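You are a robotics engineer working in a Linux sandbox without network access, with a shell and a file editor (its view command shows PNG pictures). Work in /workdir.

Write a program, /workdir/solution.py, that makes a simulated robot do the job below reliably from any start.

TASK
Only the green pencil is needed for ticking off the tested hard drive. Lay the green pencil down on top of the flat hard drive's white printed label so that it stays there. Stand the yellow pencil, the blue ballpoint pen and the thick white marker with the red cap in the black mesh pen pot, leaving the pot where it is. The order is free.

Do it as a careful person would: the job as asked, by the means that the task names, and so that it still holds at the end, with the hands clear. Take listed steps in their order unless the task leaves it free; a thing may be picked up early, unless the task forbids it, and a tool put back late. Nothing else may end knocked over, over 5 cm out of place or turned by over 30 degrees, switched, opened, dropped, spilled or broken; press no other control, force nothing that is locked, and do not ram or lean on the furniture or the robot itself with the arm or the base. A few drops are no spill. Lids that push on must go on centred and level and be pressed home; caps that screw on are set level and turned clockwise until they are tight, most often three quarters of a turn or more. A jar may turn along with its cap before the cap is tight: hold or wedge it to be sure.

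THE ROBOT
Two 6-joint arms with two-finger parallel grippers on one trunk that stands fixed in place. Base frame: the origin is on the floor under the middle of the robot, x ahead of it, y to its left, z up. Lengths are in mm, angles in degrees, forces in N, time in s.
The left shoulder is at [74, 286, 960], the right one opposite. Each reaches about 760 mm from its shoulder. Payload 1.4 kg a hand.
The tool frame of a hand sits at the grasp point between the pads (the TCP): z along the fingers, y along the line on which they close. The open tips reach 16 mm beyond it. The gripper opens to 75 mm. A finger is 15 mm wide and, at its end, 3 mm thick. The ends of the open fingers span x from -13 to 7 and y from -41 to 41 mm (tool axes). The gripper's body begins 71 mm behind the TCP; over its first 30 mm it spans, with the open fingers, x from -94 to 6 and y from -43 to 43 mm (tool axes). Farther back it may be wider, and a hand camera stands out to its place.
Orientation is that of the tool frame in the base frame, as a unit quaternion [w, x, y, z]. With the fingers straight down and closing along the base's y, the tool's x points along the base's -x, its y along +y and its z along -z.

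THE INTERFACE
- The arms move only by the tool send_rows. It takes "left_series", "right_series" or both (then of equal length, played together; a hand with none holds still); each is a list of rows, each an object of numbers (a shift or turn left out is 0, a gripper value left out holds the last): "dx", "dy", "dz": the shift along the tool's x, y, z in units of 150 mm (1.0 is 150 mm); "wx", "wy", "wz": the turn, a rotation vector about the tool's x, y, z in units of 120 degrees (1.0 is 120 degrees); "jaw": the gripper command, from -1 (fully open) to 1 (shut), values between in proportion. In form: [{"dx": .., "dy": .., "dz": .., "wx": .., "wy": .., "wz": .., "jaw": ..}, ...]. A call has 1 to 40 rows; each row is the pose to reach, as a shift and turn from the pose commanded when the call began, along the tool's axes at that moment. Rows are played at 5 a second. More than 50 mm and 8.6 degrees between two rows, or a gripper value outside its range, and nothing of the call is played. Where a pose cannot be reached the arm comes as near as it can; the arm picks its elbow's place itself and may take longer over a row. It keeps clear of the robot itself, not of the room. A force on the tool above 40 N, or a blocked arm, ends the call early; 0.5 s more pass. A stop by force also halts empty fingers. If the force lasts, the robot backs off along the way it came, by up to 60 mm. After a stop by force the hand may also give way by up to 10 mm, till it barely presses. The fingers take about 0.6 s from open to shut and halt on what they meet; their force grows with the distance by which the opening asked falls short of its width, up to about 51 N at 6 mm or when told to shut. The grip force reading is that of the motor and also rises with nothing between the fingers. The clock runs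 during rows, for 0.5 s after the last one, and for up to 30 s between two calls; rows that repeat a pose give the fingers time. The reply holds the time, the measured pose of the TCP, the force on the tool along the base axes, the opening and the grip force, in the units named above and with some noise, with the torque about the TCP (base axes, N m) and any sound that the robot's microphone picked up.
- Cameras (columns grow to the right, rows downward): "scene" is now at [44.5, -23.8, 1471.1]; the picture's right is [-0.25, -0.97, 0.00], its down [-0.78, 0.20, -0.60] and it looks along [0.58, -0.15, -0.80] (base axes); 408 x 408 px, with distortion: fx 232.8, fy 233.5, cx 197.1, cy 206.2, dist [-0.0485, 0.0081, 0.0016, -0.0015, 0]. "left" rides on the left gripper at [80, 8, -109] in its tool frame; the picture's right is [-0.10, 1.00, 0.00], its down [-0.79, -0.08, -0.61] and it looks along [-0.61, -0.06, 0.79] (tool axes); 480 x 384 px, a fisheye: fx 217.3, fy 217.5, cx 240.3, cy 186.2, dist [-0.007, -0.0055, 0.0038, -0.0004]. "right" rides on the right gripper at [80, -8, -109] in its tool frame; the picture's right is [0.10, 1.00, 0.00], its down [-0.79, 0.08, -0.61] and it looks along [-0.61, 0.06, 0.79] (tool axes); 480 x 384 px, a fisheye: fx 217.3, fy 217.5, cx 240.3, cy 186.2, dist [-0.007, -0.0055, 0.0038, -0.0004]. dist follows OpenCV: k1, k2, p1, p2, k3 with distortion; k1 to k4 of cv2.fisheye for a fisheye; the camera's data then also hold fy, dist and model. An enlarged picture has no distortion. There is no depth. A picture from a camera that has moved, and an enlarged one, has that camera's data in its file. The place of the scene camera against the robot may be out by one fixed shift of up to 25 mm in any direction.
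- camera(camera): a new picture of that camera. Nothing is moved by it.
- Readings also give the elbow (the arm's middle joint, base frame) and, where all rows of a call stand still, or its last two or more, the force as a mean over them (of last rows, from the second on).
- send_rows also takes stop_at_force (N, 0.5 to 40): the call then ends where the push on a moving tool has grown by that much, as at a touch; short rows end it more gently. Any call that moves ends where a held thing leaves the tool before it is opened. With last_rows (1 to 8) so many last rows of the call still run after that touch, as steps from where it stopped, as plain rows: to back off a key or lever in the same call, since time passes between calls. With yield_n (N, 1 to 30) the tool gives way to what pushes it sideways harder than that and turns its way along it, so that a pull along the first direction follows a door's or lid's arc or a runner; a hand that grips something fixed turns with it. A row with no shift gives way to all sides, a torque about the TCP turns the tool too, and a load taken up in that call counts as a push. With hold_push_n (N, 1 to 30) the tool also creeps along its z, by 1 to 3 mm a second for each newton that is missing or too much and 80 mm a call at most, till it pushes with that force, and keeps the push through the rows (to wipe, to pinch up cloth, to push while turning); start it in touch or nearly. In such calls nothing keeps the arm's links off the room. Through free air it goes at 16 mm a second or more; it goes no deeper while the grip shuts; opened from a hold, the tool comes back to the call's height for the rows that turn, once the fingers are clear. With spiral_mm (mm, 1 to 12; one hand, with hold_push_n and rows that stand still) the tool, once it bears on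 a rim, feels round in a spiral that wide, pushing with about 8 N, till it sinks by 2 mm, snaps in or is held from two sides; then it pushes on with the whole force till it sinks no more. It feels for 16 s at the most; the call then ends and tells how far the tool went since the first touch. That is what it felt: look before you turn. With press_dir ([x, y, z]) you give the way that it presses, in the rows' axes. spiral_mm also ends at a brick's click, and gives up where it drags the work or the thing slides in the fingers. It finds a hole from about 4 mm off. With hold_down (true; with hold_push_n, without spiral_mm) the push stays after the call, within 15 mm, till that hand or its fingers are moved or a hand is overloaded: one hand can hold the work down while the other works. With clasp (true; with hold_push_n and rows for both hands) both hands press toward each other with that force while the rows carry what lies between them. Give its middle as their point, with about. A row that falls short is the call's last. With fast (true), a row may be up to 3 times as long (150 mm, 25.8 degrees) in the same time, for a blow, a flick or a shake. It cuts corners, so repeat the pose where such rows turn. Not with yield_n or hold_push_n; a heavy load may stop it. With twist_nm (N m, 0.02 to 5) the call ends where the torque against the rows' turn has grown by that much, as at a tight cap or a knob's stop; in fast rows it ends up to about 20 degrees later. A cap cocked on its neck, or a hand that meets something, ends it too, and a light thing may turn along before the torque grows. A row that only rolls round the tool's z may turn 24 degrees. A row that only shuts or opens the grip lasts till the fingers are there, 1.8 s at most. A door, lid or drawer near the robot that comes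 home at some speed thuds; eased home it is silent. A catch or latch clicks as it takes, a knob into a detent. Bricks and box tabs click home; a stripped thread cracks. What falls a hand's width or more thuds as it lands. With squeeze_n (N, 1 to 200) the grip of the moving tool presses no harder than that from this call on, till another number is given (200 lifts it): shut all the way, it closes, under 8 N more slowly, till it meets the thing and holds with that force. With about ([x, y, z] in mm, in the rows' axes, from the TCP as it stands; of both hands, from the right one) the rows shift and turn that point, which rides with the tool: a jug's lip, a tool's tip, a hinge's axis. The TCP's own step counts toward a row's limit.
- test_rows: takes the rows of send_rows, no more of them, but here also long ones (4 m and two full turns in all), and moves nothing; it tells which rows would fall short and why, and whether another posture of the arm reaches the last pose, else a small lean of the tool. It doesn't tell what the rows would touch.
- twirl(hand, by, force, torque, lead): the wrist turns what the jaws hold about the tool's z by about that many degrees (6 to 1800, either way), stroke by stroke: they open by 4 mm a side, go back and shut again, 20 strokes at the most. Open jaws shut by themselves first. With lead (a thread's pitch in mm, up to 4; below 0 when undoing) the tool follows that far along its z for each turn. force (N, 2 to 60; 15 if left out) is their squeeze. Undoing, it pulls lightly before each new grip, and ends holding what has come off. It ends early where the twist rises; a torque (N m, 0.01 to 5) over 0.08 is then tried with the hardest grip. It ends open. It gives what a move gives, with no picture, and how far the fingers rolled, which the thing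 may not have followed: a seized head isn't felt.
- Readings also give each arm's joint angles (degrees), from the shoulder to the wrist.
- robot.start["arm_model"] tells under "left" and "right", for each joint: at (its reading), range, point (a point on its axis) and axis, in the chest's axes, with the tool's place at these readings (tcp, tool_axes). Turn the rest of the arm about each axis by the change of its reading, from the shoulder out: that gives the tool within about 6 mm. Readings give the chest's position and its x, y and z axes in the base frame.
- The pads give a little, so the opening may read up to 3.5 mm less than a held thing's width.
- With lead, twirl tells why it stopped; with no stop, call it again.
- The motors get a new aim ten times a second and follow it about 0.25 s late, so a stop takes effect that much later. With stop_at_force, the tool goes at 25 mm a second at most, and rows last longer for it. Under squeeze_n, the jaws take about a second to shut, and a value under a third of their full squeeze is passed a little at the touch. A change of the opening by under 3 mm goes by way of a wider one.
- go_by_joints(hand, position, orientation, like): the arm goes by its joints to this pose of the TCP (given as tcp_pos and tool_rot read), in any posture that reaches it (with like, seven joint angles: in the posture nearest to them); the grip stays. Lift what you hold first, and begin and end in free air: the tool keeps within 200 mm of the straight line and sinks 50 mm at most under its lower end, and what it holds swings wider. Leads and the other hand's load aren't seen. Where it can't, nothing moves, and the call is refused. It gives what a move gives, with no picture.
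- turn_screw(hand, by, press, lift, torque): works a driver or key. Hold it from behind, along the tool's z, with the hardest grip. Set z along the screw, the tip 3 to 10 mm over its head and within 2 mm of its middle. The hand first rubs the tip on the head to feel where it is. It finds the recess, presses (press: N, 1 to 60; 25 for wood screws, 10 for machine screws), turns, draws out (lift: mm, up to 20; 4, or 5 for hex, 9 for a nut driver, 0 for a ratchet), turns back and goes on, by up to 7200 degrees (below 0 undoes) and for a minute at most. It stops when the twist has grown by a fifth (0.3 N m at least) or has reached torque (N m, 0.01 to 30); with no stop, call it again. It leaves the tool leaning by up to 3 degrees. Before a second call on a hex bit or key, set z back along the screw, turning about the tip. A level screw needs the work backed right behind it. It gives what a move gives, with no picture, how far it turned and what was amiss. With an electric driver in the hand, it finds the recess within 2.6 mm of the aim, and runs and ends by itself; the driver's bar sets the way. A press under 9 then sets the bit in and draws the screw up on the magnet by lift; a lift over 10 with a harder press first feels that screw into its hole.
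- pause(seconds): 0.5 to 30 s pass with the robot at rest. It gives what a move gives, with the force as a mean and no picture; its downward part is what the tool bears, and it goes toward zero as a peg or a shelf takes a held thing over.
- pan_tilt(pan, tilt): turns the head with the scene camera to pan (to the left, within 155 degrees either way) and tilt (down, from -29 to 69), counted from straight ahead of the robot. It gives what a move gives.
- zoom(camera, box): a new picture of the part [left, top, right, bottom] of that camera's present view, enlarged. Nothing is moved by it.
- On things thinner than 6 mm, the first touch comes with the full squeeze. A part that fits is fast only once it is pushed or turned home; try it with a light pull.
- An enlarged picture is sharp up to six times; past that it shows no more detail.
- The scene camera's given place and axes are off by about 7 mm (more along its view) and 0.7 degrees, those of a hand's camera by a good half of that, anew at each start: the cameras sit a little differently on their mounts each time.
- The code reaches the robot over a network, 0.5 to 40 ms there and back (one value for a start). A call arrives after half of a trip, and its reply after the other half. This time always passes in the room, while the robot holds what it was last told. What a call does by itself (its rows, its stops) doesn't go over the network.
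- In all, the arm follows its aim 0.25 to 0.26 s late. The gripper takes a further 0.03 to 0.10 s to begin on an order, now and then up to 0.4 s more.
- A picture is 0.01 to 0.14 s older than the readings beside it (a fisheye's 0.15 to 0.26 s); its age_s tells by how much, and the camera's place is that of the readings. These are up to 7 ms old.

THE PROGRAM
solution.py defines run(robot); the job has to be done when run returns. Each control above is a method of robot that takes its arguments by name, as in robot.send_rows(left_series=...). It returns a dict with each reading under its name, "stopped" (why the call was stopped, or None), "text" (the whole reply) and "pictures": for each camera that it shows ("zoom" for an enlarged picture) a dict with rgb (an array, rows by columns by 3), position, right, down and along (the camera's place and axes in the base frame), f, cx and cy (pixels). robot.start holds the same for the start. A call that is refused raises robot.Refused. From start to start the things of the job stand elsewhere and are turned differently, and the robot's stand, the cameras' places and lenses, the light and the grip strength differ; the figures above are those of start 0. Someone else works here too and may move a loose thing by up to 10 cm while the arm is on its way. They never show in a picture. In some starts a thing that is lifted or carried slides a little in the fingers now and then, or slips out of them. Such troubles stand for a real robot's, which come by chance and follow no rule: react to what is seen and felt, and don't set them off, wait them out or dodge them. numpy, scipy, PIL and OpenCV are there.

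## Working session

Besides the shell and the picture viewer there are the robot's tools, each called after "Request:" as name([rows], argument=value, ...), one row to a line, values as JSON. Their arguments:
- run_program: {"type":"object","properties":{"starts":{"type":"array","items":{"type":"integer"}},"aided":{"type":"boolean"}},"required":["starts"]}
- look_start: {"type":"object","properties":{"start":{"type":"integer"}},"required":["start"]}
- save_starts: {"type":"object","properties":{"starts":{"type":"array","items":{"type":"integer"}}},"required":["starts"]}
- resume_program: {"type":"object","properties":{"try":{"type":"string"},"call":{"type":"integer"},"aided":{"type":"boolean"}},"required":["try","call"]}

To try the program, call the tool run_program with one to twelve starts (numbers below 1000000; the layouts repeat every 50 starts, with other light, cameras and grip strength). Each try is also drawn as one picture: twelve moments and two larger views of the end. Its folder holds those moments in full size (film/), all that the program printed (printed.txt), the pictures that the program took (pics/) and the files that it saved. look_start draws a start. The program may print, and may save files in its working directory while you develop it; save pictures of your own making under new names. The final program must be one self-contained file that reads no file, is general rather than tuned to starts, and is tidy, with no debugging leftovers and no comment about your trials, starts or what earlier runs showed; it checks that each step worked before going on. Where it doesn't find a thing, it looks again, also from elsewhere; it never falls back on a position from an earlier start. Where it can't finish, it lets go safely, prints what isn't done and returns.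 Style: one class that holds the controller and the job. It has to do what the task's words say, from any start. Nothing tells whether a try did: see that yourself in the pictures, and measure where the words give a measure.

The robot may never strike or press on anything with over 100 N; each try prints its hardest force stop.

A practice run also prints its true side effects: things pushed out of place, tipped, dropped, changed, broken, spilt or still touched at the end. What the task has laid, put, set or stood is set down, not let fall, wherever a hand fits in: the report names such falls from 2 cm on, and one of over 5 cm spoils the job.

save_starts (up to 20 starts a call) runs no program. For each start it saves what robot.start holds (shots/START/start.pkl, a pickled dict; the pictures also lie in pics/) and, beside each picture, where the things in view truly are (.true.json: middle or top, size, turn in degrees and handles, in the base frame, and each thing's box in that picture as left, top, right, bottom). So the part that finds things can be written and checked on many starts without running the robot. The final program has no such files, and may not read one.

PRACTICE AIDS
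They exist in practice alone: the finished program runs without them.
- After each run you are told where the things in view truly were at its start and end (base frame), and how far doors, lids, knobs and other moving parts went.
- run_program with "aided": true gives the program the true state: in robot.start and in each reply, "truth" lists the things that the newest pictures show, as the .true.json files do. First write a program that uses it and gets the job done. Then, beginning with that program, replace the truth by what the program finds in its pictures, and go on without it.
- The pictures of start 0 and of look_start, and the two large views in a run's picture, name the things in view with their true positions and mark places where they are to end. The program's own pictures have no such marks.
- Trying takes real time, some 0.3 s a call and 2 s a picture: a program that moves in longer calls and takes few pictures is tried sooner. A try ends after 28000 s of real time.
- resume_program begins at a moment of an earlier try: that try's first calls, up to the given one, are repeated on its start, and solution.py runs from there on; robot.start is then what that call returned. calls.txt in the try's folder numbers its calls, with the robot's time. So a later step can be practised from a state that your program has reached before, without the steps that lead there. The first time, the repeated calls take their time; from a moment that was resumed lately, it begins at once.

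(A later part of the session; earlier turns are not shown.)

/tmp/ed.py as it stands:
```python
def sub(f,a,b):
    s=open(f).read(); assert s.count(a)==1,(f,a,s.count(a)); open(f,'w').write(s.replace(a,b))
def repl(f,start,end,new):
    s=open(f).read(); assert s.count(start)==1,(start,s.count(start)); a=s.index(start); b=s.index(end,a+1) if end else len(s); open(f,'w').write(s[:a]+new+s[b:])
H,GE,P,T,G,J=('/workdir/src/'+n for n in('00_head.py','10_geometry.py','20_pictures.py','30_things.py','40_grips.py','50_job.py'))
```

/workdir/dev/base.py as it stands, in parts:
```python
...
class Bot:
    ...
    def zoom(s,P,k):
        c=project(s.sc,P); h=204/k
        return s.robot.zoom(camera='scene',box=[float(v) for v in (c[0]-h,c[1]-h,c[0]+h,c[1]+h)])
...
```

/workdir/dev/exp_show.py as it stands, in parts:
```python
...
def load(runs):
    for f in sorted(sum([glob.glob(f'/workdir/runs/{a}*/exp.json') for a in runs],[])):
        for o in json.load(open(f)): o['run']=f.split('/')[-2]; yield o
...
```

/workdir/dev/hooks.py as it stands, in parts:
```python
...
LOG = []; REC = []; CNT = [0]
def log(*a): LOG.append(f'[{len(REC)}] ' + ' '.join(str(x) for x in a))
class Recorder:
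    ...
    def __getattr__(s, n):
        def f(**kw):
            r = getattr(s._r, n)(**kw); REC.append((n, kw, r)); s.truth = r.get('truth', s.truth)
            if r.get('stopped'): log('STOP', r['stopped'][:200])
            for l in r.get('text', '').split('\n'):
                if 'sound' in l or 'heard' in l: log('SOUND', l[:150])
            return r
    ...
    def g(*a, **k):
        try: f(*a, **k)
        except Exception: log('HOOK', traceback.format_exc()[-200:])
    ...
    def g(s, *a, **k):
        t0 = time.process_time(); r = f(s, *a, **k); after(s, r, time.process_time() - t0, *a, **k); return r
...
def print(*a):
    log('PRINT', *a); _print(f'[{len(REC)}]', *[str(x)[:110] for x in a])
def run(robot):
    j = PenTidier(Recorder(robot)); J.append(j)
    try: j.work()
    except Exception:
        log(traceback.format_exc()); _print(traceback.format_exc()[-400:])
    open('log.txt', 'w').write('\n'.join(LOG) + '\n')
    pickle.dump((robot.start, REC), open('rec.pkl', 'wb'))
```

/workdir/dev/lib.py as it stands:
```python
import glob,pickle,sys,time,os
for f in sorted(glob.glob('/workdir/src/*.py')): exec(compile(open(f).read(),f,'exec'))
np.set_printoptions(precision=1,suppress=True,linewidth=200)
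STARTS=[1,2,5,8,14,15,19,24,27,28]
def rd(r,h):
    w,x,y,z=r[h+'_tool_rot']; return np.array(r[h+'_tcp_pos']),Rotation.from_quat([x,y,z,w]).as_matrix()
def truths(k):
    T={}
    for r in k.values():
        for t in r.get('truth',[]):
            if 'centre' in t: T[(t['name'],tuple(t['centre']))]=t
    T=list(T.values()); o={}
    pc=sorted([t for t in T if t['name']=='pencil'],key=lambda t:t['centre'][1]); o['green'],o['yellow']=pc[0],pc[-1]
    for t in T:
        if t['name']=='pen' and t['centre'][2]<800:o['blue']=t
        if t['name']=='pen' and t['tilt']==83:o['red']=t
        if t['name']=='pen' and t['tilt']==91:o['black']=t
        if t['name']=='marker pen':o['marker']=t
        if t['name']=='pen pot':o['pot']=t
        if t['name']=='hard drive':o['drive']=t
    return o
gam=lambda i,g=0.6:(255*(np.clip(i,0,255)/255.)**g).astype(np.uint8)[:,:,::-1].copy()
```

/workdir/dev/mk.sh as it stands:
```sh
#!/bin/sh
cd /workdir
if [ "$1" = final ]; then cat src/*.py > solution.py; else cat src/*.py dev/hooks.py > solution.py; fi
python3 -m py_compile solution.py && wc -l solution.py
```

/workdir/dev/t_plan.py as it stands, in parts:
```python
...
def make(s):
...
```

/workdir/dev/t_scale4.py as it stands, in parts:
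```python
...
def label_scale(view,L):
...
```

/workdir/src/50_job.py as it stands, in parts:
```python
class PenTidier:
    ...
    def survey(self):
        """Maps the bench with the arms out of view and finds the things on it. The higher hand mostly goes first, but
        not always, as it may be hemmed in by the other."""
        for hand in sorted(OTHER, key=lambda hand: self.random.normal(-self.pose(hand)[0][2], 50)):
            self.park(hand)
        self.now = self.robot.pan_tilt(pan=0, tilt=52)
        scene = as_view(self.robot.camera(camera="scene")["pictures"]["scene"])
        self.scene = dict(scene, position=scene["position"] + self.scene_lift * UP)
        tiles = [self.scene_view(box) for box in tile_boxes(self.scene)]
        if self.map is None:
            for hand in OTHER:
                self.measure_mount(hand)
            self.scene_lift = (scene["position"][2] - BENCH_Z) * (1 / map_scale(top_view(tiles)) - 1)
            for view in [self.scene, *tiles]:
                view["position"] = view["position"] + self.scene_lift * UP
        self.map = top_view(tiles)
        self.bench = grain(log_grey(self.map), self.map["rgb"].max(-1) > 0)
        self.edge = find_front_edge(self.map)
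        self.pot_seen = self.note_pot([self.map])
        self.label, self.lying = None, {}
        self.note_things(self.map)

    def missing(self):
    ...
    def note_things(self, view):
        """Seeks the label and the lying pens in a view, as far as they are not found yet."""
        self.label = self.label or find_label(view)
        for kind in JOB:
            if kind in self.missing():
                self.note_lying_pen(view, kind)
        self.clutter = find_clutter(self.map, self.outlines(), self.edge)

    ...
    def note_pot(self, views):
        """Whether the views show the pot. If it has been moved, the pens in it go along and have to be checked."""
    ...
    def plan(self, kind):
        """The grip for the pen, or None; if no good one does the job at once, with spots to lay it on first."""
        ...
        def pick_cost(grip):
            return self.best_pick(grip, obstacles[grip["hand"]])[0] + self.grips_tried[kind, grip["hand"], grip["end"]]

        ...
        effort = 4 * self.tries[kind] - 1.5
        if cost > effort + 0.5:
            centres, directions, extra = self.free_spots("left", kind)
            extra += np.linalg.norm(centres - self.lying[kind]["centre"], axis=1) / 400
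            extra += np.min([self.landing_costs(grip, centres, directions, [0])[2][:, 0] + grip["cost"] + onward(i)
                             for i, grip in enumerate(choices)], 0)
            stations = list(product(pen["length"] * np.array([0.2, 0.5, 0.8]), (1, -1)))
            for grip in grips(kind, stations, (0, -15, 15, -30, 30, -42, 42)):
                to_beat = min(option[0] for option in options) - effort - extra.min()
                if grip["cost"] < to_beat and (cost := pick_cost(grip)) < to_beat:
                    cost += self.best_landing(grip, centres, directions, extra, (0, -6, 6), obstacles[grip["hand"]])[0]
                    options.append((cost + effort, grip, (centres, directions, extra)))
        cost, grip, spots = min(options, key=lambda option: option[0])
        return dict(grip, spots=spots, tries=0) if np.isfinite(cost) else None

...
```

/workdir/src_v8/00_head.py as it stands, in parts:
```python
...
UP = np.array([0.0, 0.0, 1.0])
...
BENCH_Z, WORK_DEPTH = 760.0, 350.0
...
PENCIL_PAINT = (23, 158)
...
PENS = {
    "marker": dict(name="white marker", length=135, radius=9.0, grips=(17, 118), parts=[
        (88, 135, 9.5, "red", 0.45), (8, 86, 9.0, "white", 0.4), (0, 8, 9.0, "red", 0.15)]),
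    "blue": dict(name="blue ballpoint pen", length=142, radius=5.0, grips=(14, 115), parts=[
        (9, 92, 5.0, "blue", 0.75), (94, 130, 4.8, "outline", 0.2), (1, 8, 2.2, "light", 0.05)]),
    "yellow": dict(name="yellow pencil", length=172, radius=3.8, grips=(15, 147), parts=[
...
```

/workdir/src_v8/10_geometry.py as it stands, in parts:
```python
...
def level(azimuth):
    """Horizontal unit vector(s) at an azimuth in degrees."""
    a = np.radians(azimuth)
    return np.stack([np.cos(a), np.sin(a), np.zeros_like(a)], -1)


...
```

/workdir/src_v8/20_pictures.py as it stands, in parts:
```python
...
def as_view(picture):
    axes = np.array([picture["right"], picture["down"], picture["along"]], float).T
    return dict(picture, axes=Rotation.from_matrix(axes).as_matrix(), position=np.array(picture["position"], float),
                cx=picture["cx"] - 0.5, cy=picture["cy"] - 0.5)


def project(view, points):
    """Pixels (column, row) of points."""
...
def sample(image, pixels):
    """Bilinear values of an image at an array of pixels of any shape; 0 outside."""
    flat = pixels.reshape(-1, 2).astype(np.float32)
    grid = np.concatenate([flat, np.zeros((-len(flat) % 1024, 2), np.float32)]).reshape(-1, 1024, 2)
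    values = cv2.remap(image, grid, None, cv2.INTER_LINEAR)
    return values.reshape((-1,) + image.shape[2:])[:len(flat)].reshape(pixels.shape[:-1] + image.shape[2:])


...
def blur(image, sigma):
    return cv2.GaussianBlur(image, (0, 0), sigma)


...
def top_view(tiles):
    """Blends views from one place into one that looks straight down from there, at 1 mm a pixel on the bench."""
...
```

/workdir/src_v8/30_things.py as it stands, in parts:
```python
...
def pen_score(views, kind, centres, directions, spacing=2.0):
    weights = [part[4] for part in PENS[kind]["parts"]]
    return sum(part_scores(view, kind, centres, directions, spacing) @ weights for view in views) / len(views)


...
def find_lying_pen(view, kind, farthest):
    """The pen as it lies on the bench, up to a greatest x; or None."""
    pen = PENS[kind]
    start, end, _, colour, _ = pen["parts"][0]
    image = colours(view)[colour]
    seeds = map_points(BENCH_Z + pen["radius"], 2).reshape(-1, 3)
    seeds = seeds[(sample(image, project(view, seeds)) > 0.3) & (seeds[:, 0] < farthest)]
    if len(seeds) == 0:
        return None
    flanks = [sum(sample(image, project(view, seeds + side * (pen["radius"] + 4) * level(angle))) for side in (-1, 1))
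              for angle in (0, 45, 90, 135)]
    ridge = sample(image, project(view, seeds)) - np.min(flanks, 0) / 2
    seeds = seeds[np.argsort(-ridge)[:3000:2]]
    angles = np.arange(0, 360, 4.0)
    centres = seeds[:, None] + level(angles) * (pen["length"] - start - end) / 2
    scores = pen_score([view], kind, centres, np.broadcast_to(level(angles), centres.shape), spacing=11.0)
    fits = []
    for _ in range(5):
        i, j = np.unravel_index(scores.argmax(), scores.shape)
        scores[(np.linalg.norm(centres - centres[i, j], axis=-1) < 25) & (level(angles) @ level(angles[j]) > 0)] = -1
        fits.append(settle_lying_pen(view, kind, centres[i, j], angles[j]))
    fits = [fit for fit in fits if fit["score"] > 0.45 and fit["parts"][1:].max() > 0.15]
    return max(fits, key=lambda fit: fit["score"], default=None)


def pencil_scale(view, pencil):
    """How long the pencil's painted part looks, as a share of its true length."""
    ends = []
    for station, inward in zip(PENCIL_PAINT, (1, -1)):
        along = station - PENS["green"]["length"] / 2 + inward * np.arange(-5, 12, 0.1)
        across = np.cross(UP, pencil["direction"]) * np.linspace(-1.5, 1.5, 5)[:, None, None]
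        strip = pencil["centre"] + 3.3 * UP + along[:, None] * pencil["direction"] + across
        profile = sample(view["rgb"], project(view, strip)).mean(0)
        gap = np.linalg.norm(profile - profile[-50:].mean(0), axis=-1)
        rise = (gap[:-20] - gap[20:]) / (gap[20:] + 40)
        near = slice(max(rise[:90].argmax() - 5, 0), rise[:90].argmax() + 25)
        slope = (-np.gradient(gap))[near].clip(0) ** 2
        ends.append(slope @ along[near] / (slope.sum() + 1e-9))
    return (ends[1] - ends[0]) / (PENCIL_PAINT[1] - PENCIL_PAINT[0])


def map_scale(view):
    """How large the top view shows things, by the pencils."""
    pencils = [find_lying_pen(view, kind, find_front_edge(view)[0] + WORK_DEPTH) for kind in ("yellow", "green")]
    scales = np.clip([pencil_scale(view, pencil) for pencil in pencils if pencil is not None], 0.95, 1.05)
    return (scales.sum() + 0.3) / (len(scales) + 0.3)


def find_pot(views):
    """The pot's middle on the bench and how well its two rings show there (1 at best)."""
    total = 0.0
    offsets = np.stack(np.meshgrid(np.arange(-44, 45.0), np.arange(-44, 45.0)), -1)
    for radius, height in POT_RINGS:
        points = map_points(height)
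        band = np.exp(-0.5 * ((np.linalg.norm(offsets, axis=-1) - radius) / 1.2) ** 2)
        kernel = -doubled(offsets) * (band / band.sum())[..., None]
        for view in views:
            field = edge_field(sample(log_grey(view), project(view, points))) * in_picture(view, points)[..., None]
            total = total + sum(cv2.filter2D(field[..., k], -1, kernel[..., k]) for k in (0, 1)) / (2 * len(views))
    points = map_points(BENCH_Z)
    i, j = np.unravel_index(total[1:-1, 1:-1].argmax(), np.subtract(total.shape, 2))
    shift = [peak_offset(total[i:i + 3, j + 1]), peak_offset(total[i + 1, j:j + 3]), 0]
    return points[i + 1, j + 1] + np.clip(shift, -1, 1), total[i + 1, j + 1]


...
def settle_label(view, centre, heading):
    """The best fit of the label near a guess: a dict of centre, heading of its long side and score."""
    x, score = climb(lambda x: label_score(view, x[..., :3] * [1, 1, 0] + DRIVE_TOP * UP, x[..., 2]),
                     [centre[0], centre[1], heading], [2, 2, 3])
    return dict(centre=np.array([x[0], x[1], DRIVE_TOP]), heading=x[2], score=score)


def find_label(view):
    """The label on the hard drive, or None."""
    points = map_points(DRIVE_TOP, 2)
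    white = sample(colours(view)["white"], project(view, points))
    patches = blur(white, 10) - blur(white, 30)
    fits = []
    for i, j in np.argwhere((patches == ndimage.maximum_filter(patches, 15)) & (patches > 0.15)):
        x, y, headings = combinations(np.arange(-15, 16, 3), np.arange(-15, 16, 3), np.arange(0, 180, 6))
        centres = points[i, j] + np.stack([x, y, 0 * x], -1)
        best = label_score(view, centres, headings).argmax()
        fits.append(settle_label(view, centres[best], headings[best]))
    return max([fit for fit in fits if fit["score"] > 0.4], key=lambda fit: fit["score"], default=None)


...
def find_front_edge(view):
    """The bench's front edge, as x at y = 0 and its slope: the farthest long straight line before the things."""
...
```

```bash
cd /workdir; cat > dev/t_426.py <<'E'
exec(open('dev/t_plan.py').read().split("if __name__")[0])
import json,resource
def pic(f):
    d=json.load(open(f+'.json')); d['rgb']=cv2.imread(f+'.png')[:,:,::-1].copy(); return as_view(d)
P='runs/048_start426/pics/'
def mem(t): print(t,resource.getrusage(0).ru_maxrss//1024,'MB',round(time.process_time(),1),flush=True)
first=sorted(f[:-4] for f in glob.glob(P+'*zoom.png'))[:10]
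t0=[pic(f) for f in first]; lift=(1473.3-760)*(1/map_scale(top_view(t0))-1); print(lift); mem('scale')
tiles=[pic(P+f'{i}_zoom') for i in range(251,261)]
for t in tiles: t['position']=t['position']+lift*UP
j=make(26); j.scene=pic(P+'250_scene'); j.scene['position']+=lift*UP
j.map=top_view(tiles); j.edge=find_front_edge(j.map); j.pot=None; j.standing={}; j.pot_seen=j.note_pot([j.map]); j.label,j.lying=None,{}; mem('pot')
j.standing['blue']=dict(centre=j.pot+75*UP,direction=UP)
j.note_things(j.map); mem('things'); print(j.pot,j.edge,j.label,j.lying,len(j.clutter))
cv2.imwrite('/tmp/b.png',gam(j.map['rgb'],.7)[::-1,::-1])
j.tries['marker']=2; g=j.plan('marker'); mem('plan'); print(g and {k:v for k,v in g.items() if k!='spots'})
E
timeout 500 python3 dev/t_426.py
```

```text
-0.9712831821878298
scale 385 MB 2.8
pot 385 MB 4.1
things 412 MB 6.5
[527.2  53.3 760. ] (np.float64(402.0), np.float64(-0.008999999999999994)) {'centre': array([ 547.5, -234. ,  769.5]), 'heading': np.float64(16.848), 'score': np.float32(0.9056508)} {'marker': {'centre': array([512.2, 314.7, 769. ]), 'direction': array([-0.2, -1. ,  0. ]), 'score': np.float64(0.9353163242340088), 'parts': array([0.9, 1. , 0.8], dtype=float32)}, 'yellow': {'centre': array([435.8,  33.9, 763.8]), 'direction': array([ 0.2, -1. ,  0. ]), 'score': np.float64(0.9210059911012648), 'parts': array([1. , 1. , 0.4, 1. ], dtype=float32)}, 'green': {'centre': array([ 503.2, -320.5,  763.8]), 'direction': array([ 1. , -0.1,  0. ]), 'score': np.float64(0.8729196727275849), 'parts': array([1. , 0.7, 0.5, 0.8], dtype=float32)}} 6680
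plan 412 MB 8.3
{'hand': 'left', 'kind': 'marker', 'point': array([-2.,  0.,  7.]), 'end': 1, 'skew': 0, 'cost': 0.0, 'opening': 34.0, 'direction': array([1., 0., 0.]), 'centre': array([48.5,  0. ,  7. ]), 'tries': 0}
```

View /tmp/b.png

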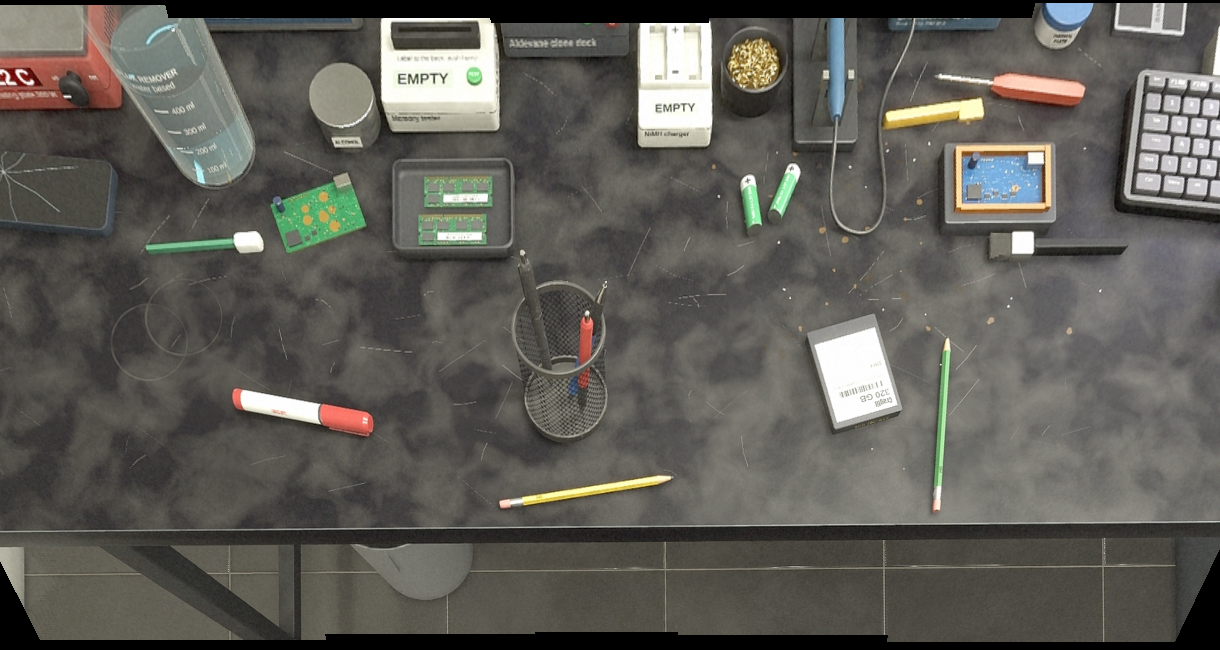

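```bash
cd /workdir; python3 - <<'E'
p='dev/hooks.py'; s=open(p).read()
s=s.replace("def log(*a): LOG.append(f'[{len(REC)}] ' + ' '.join(str(x) for x in a))",
"""import faulthandler, resource
FAULT = open('fault.txt', 'w'); faulthandler.enable(FAULT); LIVE = open('live.txt', 'w', buffering=1)
def log(*a):
    LOG.append(f'[{len(REC)}] ' + ' '.join(str(x) for x in a))
    LIVE.write(f'{resource.getrusage(0).ru_maxrss // 1024}MB {time.process_time():.0f}cpu {time.time() % 1e5:.0f} ' + LOG[-1] + '\\n')""")
s=s.replace("            r = getattr(s._r, n)(**kw);","            faulthandler.dump_traceback_later(240, file=FAULT)\n            r = getattr(s._r, n)(**kw);")
s=s.replace("    open('log.txt', 'w')","    log('limits', resource.getrlimit(resource.RLIMIT_AS), resource.getrlimit(resource.RLIMIT_CPU), resource.getrlimit(resource.RLIMIT_FSIZE)); faulthandler.cancel_dump_traceback_later()\n    open('log.txt', 'w')")
open(p,'w').write(s)
E
dev/mk.sh
```

```text
1687 solution.py
```

Request:
run_program(starts=[426])

```text
start 426: the program ran to its end; ended at 556 s after 376 calls; force stops 0; side effects: none; picture: runs/049_start426/film.png
truly, at the start (base frame, mm): pencil middle [497.0, -325.0, 764.0], turned -4.0 degrees; hard drive middle [548.0, -237.0, 764.0], turned -164.0 degrees; pencil middle [434.0, 31.0, 764.0], turned -82.0 degrees; pot of pens top [525.0, 49.0, 764.0], turned -73.0 degrees; pen middle [566.0, -70.0, 765.0], turned 169.0 degrees; marker pen middle [536.0, 301.0, 769.0], turned -156.0 degrees; pen middle [506.0, 27.0, 835.0], turned 47.0 degrees; pen middle [545.0, 69.0, 835.0], turned -137.0 degrees; pen pot middle [525.0, 49.0, 809.0], turned -73.0 degrees; laptop fan wheel middle [499.0, -704.0, 785.0], turned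 to 0.0 degrees (shut 0.0, open 360.0); memory module middle [696.0, 162.0, 765.0], turned -90.0 degrees
truly, at the end (base frame, mm): pencil middle [542.0, -238.0, 772.0], turned 16.0 degrees; hard drive middle [548.0, -237.0, 764.0], turned -164.0 degrees; pencil middle [517.0, 79.0, 849.0], turned -68.0 degrees; pot of pens top [525.0, 49.0, 764.0], turned -73.0 degrees; pen middle [547.0, 39.0, 833.0], turned 166.0 degrees; marker pen middle [510.0, 55.0, 831.0], turned -26.0 degrees; dust brush middle [674.0, -442.0, 765.0], turned 90.0 degrees; solder reel middle [638.0, -618.0, 793.0], turned -90.0 degrees; caddy screw middle [592.0, -682.0, 790.0], turned to 0.0 degrees (shut 0.0, open 720.0)
truly, parts that move: laptop fan wheel turns from 0 (shut) to 360 (open) degrees: 0 at the start, 0 to 0 on the way, 0 at the end; caddy screw turns from 0 (shut) to 720 (open) degrees: 0 at the start, 0 to 0 on the way, 0 at the end; memory test key slides from 0 (shut) to 2 (open) mm: -0 at the start, -0 to -0 on the way, -0 at the end; second contact spring slides from 0 (shut) to 2 (open) mm: -0 at the start, -0 to -0 on the way, -0 at the end; first contact spring slides from 0 (shut) to 2 (open) mm: -0 at the start, -0 to -0 on the way, -0 at the end; first control key slides from 0 (shut) to 3 (open) mm: -0 at the start, -0 to -0 on the way, -0 at the end; caps lock key slides from 0 (shut) to 3 (open) mm: -0 at the start, -0 to -0 on the way, -0 at the end; alt key slides from 0 (shut) to 3 (open) mm: -0 at the start, -0 to -0 on the way, -0 at the end
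[376] Done.
```

```bash
cd /workdir; cat runs/049_start426/fault.txt; cut -c1-150 runs/049_start426/live.txt | grep -n "survey\|PLAN\|limits\|PRINT"; diff <(head -229 runs/049_start426/calls.txt | awk '{print $4}') <(awk '{print $4}' runs/048_start426/calls.txt) | head -5
```

```text
3:437MB 8cpu 358 [16] survey lift -1 pot [527.2  53.  760. ] label 0.91 {'blue': 0.91, 'marker': 0.92, 'yellow': 0.92, 'green': 0.87} 7s
7:437MB 19cpu 403 [25] PLAN blue right 1 pitch -20.0 restage skew 0 6s
16:482MB 25cpu 486 [69] survey lift -1 pot [527.2  53.  760. ] label 0.9 {'blue': 0.9, 'marker': 0.92, 'yellow': 0.92, 'green': 0.87} 4s
17:482MB 29cpu 490 [69] PLAN blue right 1 pitch 0.0  skew 0 4s
31:501MB 42cpu 600 [131] survey lift -1 pot [527.2  53.  760. ] label 0.89 {'marker': 0.92, 'yellow': 0.92, 'green': 0.87} 4s
35:501MB 53cpu 639 [140] PLAN marker left 1 pitch 0.0 restage skew 0 5s
43:516MB 59cpu 716 [187] survey lift -1 pot [527.2  53.  760. ] label 0.89 {'marker': 0.93, 'yellow': 0.92, 'green': 0.87} 4s
44:516MB 62cpu 719 [187] PLAN marker left -1 pitch 0.0  skew 0 3s
57:531MB 76cpu 844 [248] survey lift -1 pot [527.2  53.  760. ] label 0.89 {'yellow': 0.92, 'green': 0.87} 4s
61:531MB 85cpu 883 [257] PLAN yellow left 1 pitch 29.0  skew 0 4s
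75:546MB 98cpu 988 [322] survey lift -1 pot [527.2  53.  760. ] label 0.89 {'green': 0.87} 4s
79:546MB 103cpu 1013 [331] PLAN green right -1 pitch -10.0  skew 0 0s
89:553MB 109cpu 1062 [376] survey lift -1 pot [527.2  53.  760. ] label 0.62 {'green': 0.89} 4s
90:553MB 109cpu 1062 [376] PRINT Done.
91:553MB 109cpu 1062 [376] limits (-1, -1) (-1, -1) (-1, -1)
43d42
< camera
44a44
> camera
86a87
```

```bash
cd /workdir; cp -r src src_v9; cat > /tmp/e1.py <<'E'
exec(open('/tmp/ed.py').read())
s=open(T).read()
a=s.index('def pencil_scale'); b=s.index('def find_pot')
s=s[:a]+'''def map_scale(view):
    """How large the top view shows things, by the length of the green pencil's paint."""
    pencil = find_lying_pen(view, "green", find_front_edge(view)[0] + WORK_DEPTH)
    if pencil is None:
        return 1.0
    stations = np.arange(0, PENS["green"]["length"], 0.1)
    line = pencil["centre"] + 1.5 * UP + (stations - stations.mean())[:, None] * pencil["direction"]
    across = np.cross(UP, pencil["direction"]) * np.linspace(-3, 3, 9)[:, None, None]
    red, green, _ = sample(view["rgb"], project(view, line + across)).T
    slope = ndimage.gaussian_filter1d(((green - red) / (green + 20)).mean(1), 8, order=1)
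    ends = [stations[(sign * slope * (np.abs(stations - end) < 8)).argmax()] for end, sign in zip(PENCIL_PAINT, (1, -1))]
    return 1 + 0.8 * np.clip(np.ptp(ends) / np.ptp(PENCIL_PAINT) - 0.997, -0.035, 0.035)


'''+s[b:]
open(T,'w').write(s)
sub(T,'''    scores = pen_score([view], kind, centres, np.broadcast_to(level(angles), centres.shape), spacing=11.0)
''','''    scores = np.concatenate([pen_score([view], kind, batch, np.broadcast_to(level(angles), batch.shape), spacing=11.0)
                             for batch in np.array_split(centres, len(centres) // 150 + 1)])
''')
sub(T,'''def find_label(view):
    """The label on the hard drive, or None."""
''','''def find_label(view, farthest):
    """The label on the hard drive, up to a greatest x; or None."""
''')
sub(T,'''    patches = blur(white, 10) - blur(white, 30)
''','''    patches = (blur(white, 10) - blur(white, 30)) * (points[..., 0] < farthest)
''')
sub(J,'''        self.label, self.lying = None, {}
        self.note_things(self.map)
''','''        label = self.label and settle_label(self.map, self.label["centre"], self.label["heading"])
        self.label, self.lying = label if label and label["score"] > 0.35 else None, {}
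        self.note_things(self.map)
''')
sub(J,'find_label(view)','find_label(view, self.edge[0] + WORK_DEPTH)')
sub(J,'''                to_beat = min(option[0] for option in options) - effort - extra.min()
                if grip["cost"] < to_beat and (cost := pick_cost(grip)) < to_beat:
''','''                to_beat, least = min(option[0] for option in options), effort + extra.min()
                if grip["cost"] + least < to_beat and (cost := pick_cost(grip)) + least < to_beat:
''')
E
python3 /tmp/e1.py; awk 'length>120' src/*.py; cat > dev/t_scale6.py <<'E'
exec(open('dev/t_scale4.py').read().split('R=[]')[0])
o=[]
for f in sorted(glob.glob('/tmp/maps/*.pkl')):
    m,ps,L,e=pickle.load(open(f,'rb')); m['rgb']=m['rgb'].astype(np.float32)
    s=map_scale(m); L2=find_label(m,e[0]+WORK_DEPTH)
    # best rival
    m2={k:v for k,v in m.items() if k!='colours'}; m2['rgb']=m['rgb'].copy(); c=project(m,L['centre']).astype(int); m2['rgb'][max(c[1]-60,0):c[1]+60,c[0]-60:c[0]+60]=np.median(m['rgb'],(0,1))
    rv=find_label(m2,e[0]+WORK_DEPTH)
    o.append(f"{f[-7:-4]} {s:.3f}/{label_scale(m,L)[0]-.005:.3f} {np.linalg.norm(L2['centre']-L['centre']):.0f} x{L['centre'][0]-e[0]:.0f}"+(f" RIVAL {rv['score']:.2f} {rv['centre']}" if rv else ''))
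print(' | '.join(o))
E
python3 dev/t_scale6.py
```

```text
    ends = [stations[(sign * slope * (np.abs(stations - end) < 8)).argmax()] for end, sign in zip(PENCIL_PAINT, (1, -1))]
250 1.005/1.006 0 x195 | 252 1.009/1.014 0 x218 | 253 1.011/1.004 0 x163 | 257 1.004/0.996 0 x166 | 261 1.012/1.019 0 x217 | 268 0.988/0.986 0 x166 | 276 1.024/1.028 0 x145 | 282 1.009/1.013 0 x212 | 283 0.996/1.001 0 x157 | 284 0.989/0.994 0 x220 | 288 0.993/0.989 0 x214 | 289 1.001/0.995 0 x157 | 300 0.999/1.000 0 x198 | 305 1.008/1.011 0 x232 | 313 1.012/1.013 0 x193 | 321 1.006/1.010 0 x171 | 326 0.990/0.999 0 x143 | 330 1.023/1.042 0 x206 | 331 1.001/1.004 0 x219 | 332 1.000/0.999 0 x207 | 334 1.000/0.992 0 x221 | 335 1.012/1.015 0 x226 | 336 1.016/1.018 0 x236 | 337 0.998/0.994 0 x220 | 350 0.994/0.992 0 x198 | 357 1.015/1.021 0 x168 | 363 1.005/1.001 0 x190 | 369 1.007/1.005 0 x93 | 372 1.014/1.023 0 x185 | 376 1.015/1.020 0 x147 | 381 1.007/1.008 0 x221 | 382 1.009/1.016 0 x214 | 384 1.001/1.005 0 x224 | 385 0.997/0.994 0 x224 | 387 1.001/1.003 0 x217 | 389 0.998/0.995 0 x162 | 400 0.990/0.989 0 x197 | 402 0.994/0.995 0 x214 | 409 1.008/1.010 0 x238 | 411 1.014/1.014 0 x219 | 412 1.009/1.009 0 x247 | 417 1.014/1.028 0 x211 | 420 0.995/0.998 0 x174 | 425 1.006/1.010 0 x143 | 428 1.000/0.998 0 x213 | 433 1.012/1.006 0 x158 | 434 0.977/0.977 0 x217
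```

```bash
cd /workdir; sed -n '/PLAN yellow/,/PLAN green/p' runs/048_start420/log.txt | grep -v " look \| seen " | cut -c1-220; echo; grep -B8 -A6 "fell short" runs/048_start428/log.txt | cut -c1-200
```

```text
[282] PLAN yellow right -1 pitch 10.0  skew 0 2s
[285]   lying yellow [451.6 -19.5 767.8]
[299] touch [ 2.2  1.6 -6.5] [ 0.1 -0.2  0.1] F [0.1, -0.7, 3.2] lag 9.5
[300] grip 5.9 43.8
[301]   insertion cost 2.1 gap 7 az 45 tilt 75 way [0.1 0.  1. ]
[310] held yellow 0.55 [0.58, 0.48, 0.36] shift [14.9  1.1 -4.3] 1.9deg 
[310]   insertion cost 3.7 gap 7 az 45 tilt 75 way [0.1 0.  1. ]
[327] touch [ 3.1  2.6 13.8] [ 1.2 -2.1 -0.1] F [2.7, 1.6, 0.2] lag 13.1
[327]   release yellow 24@29>32@27 5deg 
[327] PRINT Trying again: the yellow pencil does not go down to the pot's floor
[330] grip 5.9 43.4
[346] survey lift 0 pot [591.5  53.4 760. ] label 0.93 {'green': 0.92} 3s
[353] standing black 0.24 20@-114>31@-114 7deg ; red 0.80 20@88>32@70 9deg ; blue 0.60 10@-175>32@-46 22deg ; marker 0.63 26@165>20@166 4deg 
[354]   insertion cost 1.2 gap 10 az 45 tilt 75 way [0.1 0.  1. ]
[363] held yellow 0.60 [0.57, 0.46, 0.54] shift [-0.8 -0.6  0.1] 1.3deg 
[363]   insertion cost 1.6 gap 9 az 45 tilt 76 way [0.1 0.  1. ]
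[379] touch [ 2.5  1.  13.6] [ 1.  -1.8 -0.1] F [1.2, 0.5, 1.4] lag 13.9
[379]   release yellow 21@21>30@19 5deg 
[379] PRINT Trying again: the yellow pencil does not go down to the pot's floor
[382] grip 5.9 26.8
[398] survey lift 0 pot [591.5  53.4 760. ] label 0.93 {'green': 0.92} 3s
[402] VIEW REJECTED [ 475.1  289.1 1001.2] [ 0.8 -7.2  0. ]
[408] standing black 0.24 20@-114>31@-114 7deg ; red 0.63 20@88>32@70 9deg ; blue 0.45 11@167>32@-44 24deg ; marker 0.63 26@165>20@166 4deg 
[426] touch [ 0.7  0.2 -7.1] [-0.2 -0.3  0.1] F [-1.5, 0.0, 2.6] lag 5.9
[441] survey lift 0 pot [591.5  53.4 760. ] label 0.93 {'yellow': 0.91, 'green': 0.92} 3s
[441] PLAN yellow right 1 pitch 0.0  skew 0 2s
[444]   lying yellow [ 456.6 -406.4  763.8]
[455] touch [ 1.2 -0.3 -0.2] [ 0.1 -0.   0.2] F [-5.8, 3.6, 3.2] lag 8.8
[456] grip 6.6 34.3
[457]   insertion cost 0.2 gap 15 az 44 tilt 83 way [0.1 0.  1. ]
[466] held yellow 0.64 [0.77, 0.65, 0.75] shift [ 13.7 -30.6 -25.6] 5.4deg 
[466]   insertion cost 5.8 gap 13 az 38 tilt 85 way [0.1 0.  1. ]
[476] VIEW REJECTED [505.4 413.9 998.5] [ 15.1 -14.6   0. ]
[479] held yellow 0.73 [0.72, 0.62, 0.71] shift [ 3.7 -1.2  0.2] 1.2deg 
[479]   insertion cost 4.8 gap 12 az 38 tilt 85 way [0.1 0.  1. ]
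[498] touch [ 1.5  0.7 -0.5] [ 0.4 -0.7 -0. ] F [-0.2, 0.4, 1.4] lag 11.1
[498]   release yellow 16@25>30@24 8deg 
[514] survey lift 0 pot [591.5  53.4 760. ] label 0.93 {'green': 0.92} 4s
[521] standing black 0.24 20@-114>31@-114 7deg ; red 0.78 20@88>32@70 9deg ; blue 0.72 11@167>32@-44 24deg ; marker 0.53 26@165>20@166 4deg ; yellow 0.49 12@29>33@31 13deg 
[523] PLAN green right -1 pitch -20.0  skew 0 0s

[260]   lying yellow [517.8  32.9 763.8]
[274] touch [ 1.8 -3.5  0.9] [-0.6 -0.8  0. ] F [-2.4, 4.7, 2.7] lag 10.4
[275] grip 6.6 38.6
[276]   insertion cost 0.4 gap 13 az 38 tilt 95 way [0.1 0.  1. ]
[280]   look right [ 5.2 14.7 -8.1  0.2  3.9 -0.8] d [-0.3  4.3  0.1  1.   0.3  0.2]
[283]   look right [ 12.8   5.1 -13.1  -1.6   1.8  -0.5] d [ 7.6 -9.5 -4.9 -1.8 -2.1  0.3]
[284] held yellow 0.59 [0.58, 0.67] shift [ 0.6 -5.4 -5.9] 1.0deg 
[284]   insertion cost 0.6 gap 13 az 38 tilt 94 way [0.1 0.  1. ]
[291] PRINT Trying again: the left arm fell short
[292] grip 6.6 38.4
[310] survey lift -2 pot [625.3 147.1 760. ] label 0.9 {'green': 0.88} 4s
[313]   look right [ 5.1 10.7 -8.6 -0.8  3.6 -1. ] d [-7.7  5.5  4.5  0.8  1.8 -0.5]
[316]   look right [ 11.7   5.3 -10.   -1.1   1.4  -0.6] d [ 6.5 -5.4 -1.4 -0.3 -2.2  0.4]
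[317] standing black 0.29 20@144>31@144 7deg ; red 0.66 18@-36>31@-37 8deg ; blue 0.49 34@77>31@-95 35deg ; marker 0.72 23@-133>21@-129 2deg 
[318]   insertion cost 0.3 gap 13 az 44 tilt 94 way [0.1 0.  1. ]
```

```bash
cd /workdir; cat > /tmp/e2.py <<'E'
exec(open('/tmp/ed.py').read())
sub(T,'''    ends = [stations[(sign * slope * (np.abs(stations - end) < 8)).argmax()] for end, sign in zip(PENCIL_PAINT, (1, -1))]
    return 1 + 0.8 * np.clip(np.ptp(ends) / np.ptp(PENCIL_PAINT) - 0.997, -0.035, 0.035)
''','''    near_rear, near_tip = np.abs(stations - np.array(PENCIL_PAINT)[:, None]) < 8
    length = stations[(slope * near_tip).argmin()] - stations[(slope * near_rear).argmax()]
    return 1 + 0.8 * np.clip(length / np.ptp(PENCIL_PAINT) - 1, -0.035, 0.035)
''')
E
python3 /tmp/e2.py; awk 'length>120' src/*.py; python3 - <<'E'
exec(open('dev/lib.py').read())
o=[]
for f in sorted(glob.glob('/tmp/maps/*.pkl'))[::4]:
    m,ps,L,e=pickle.load(open(f,'rb')); m['rgb']=m['rgb'].astype(np.float32); o.append(f"{f[-7:-4]} {map_scale(m):.3f}")
print(o)
E
python3 dev/t_plan.py 1 5; dev/mk.sh
```

```text
['250 1.003', '261 1.009', '283 0.993', '300 0.997', '326 0.988', '334 0.998', '350 0.992', '372 1.011', '384 0.999', '400 0.988', '412 1.007', '428 0.998']
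1 b: r-1 a-30 p1.4 >> l+1 a0 p0.0 i0.6 gap9 az-75 s11 l14@42 | m: l+1 a0 p0.0 >> l+1 a0 p0.0 i0.2 gap12 az26 s9 l1@-160 | y: l-1 a10 p0.2 i0.9 gap11 az-41 s7 l6@-12 | g: r+1 a-20 p0.6 l0.0 21
5 b: r-1 a20 p0.9 >> r+1 a0 p0.0 i2.0 gap7 az61 s10 l14@-54 | m: l+1 a0 p0.2 i0.0 gap13 az-52 s9 l1@144 | y: l-1 a0 p0.0 >> l+1 a0 p0.0 i0.5 gap12 az-16 s6 l6@-12 | g: r-1 a-45 p3.3 l3.9 17
1681 solution.py
```

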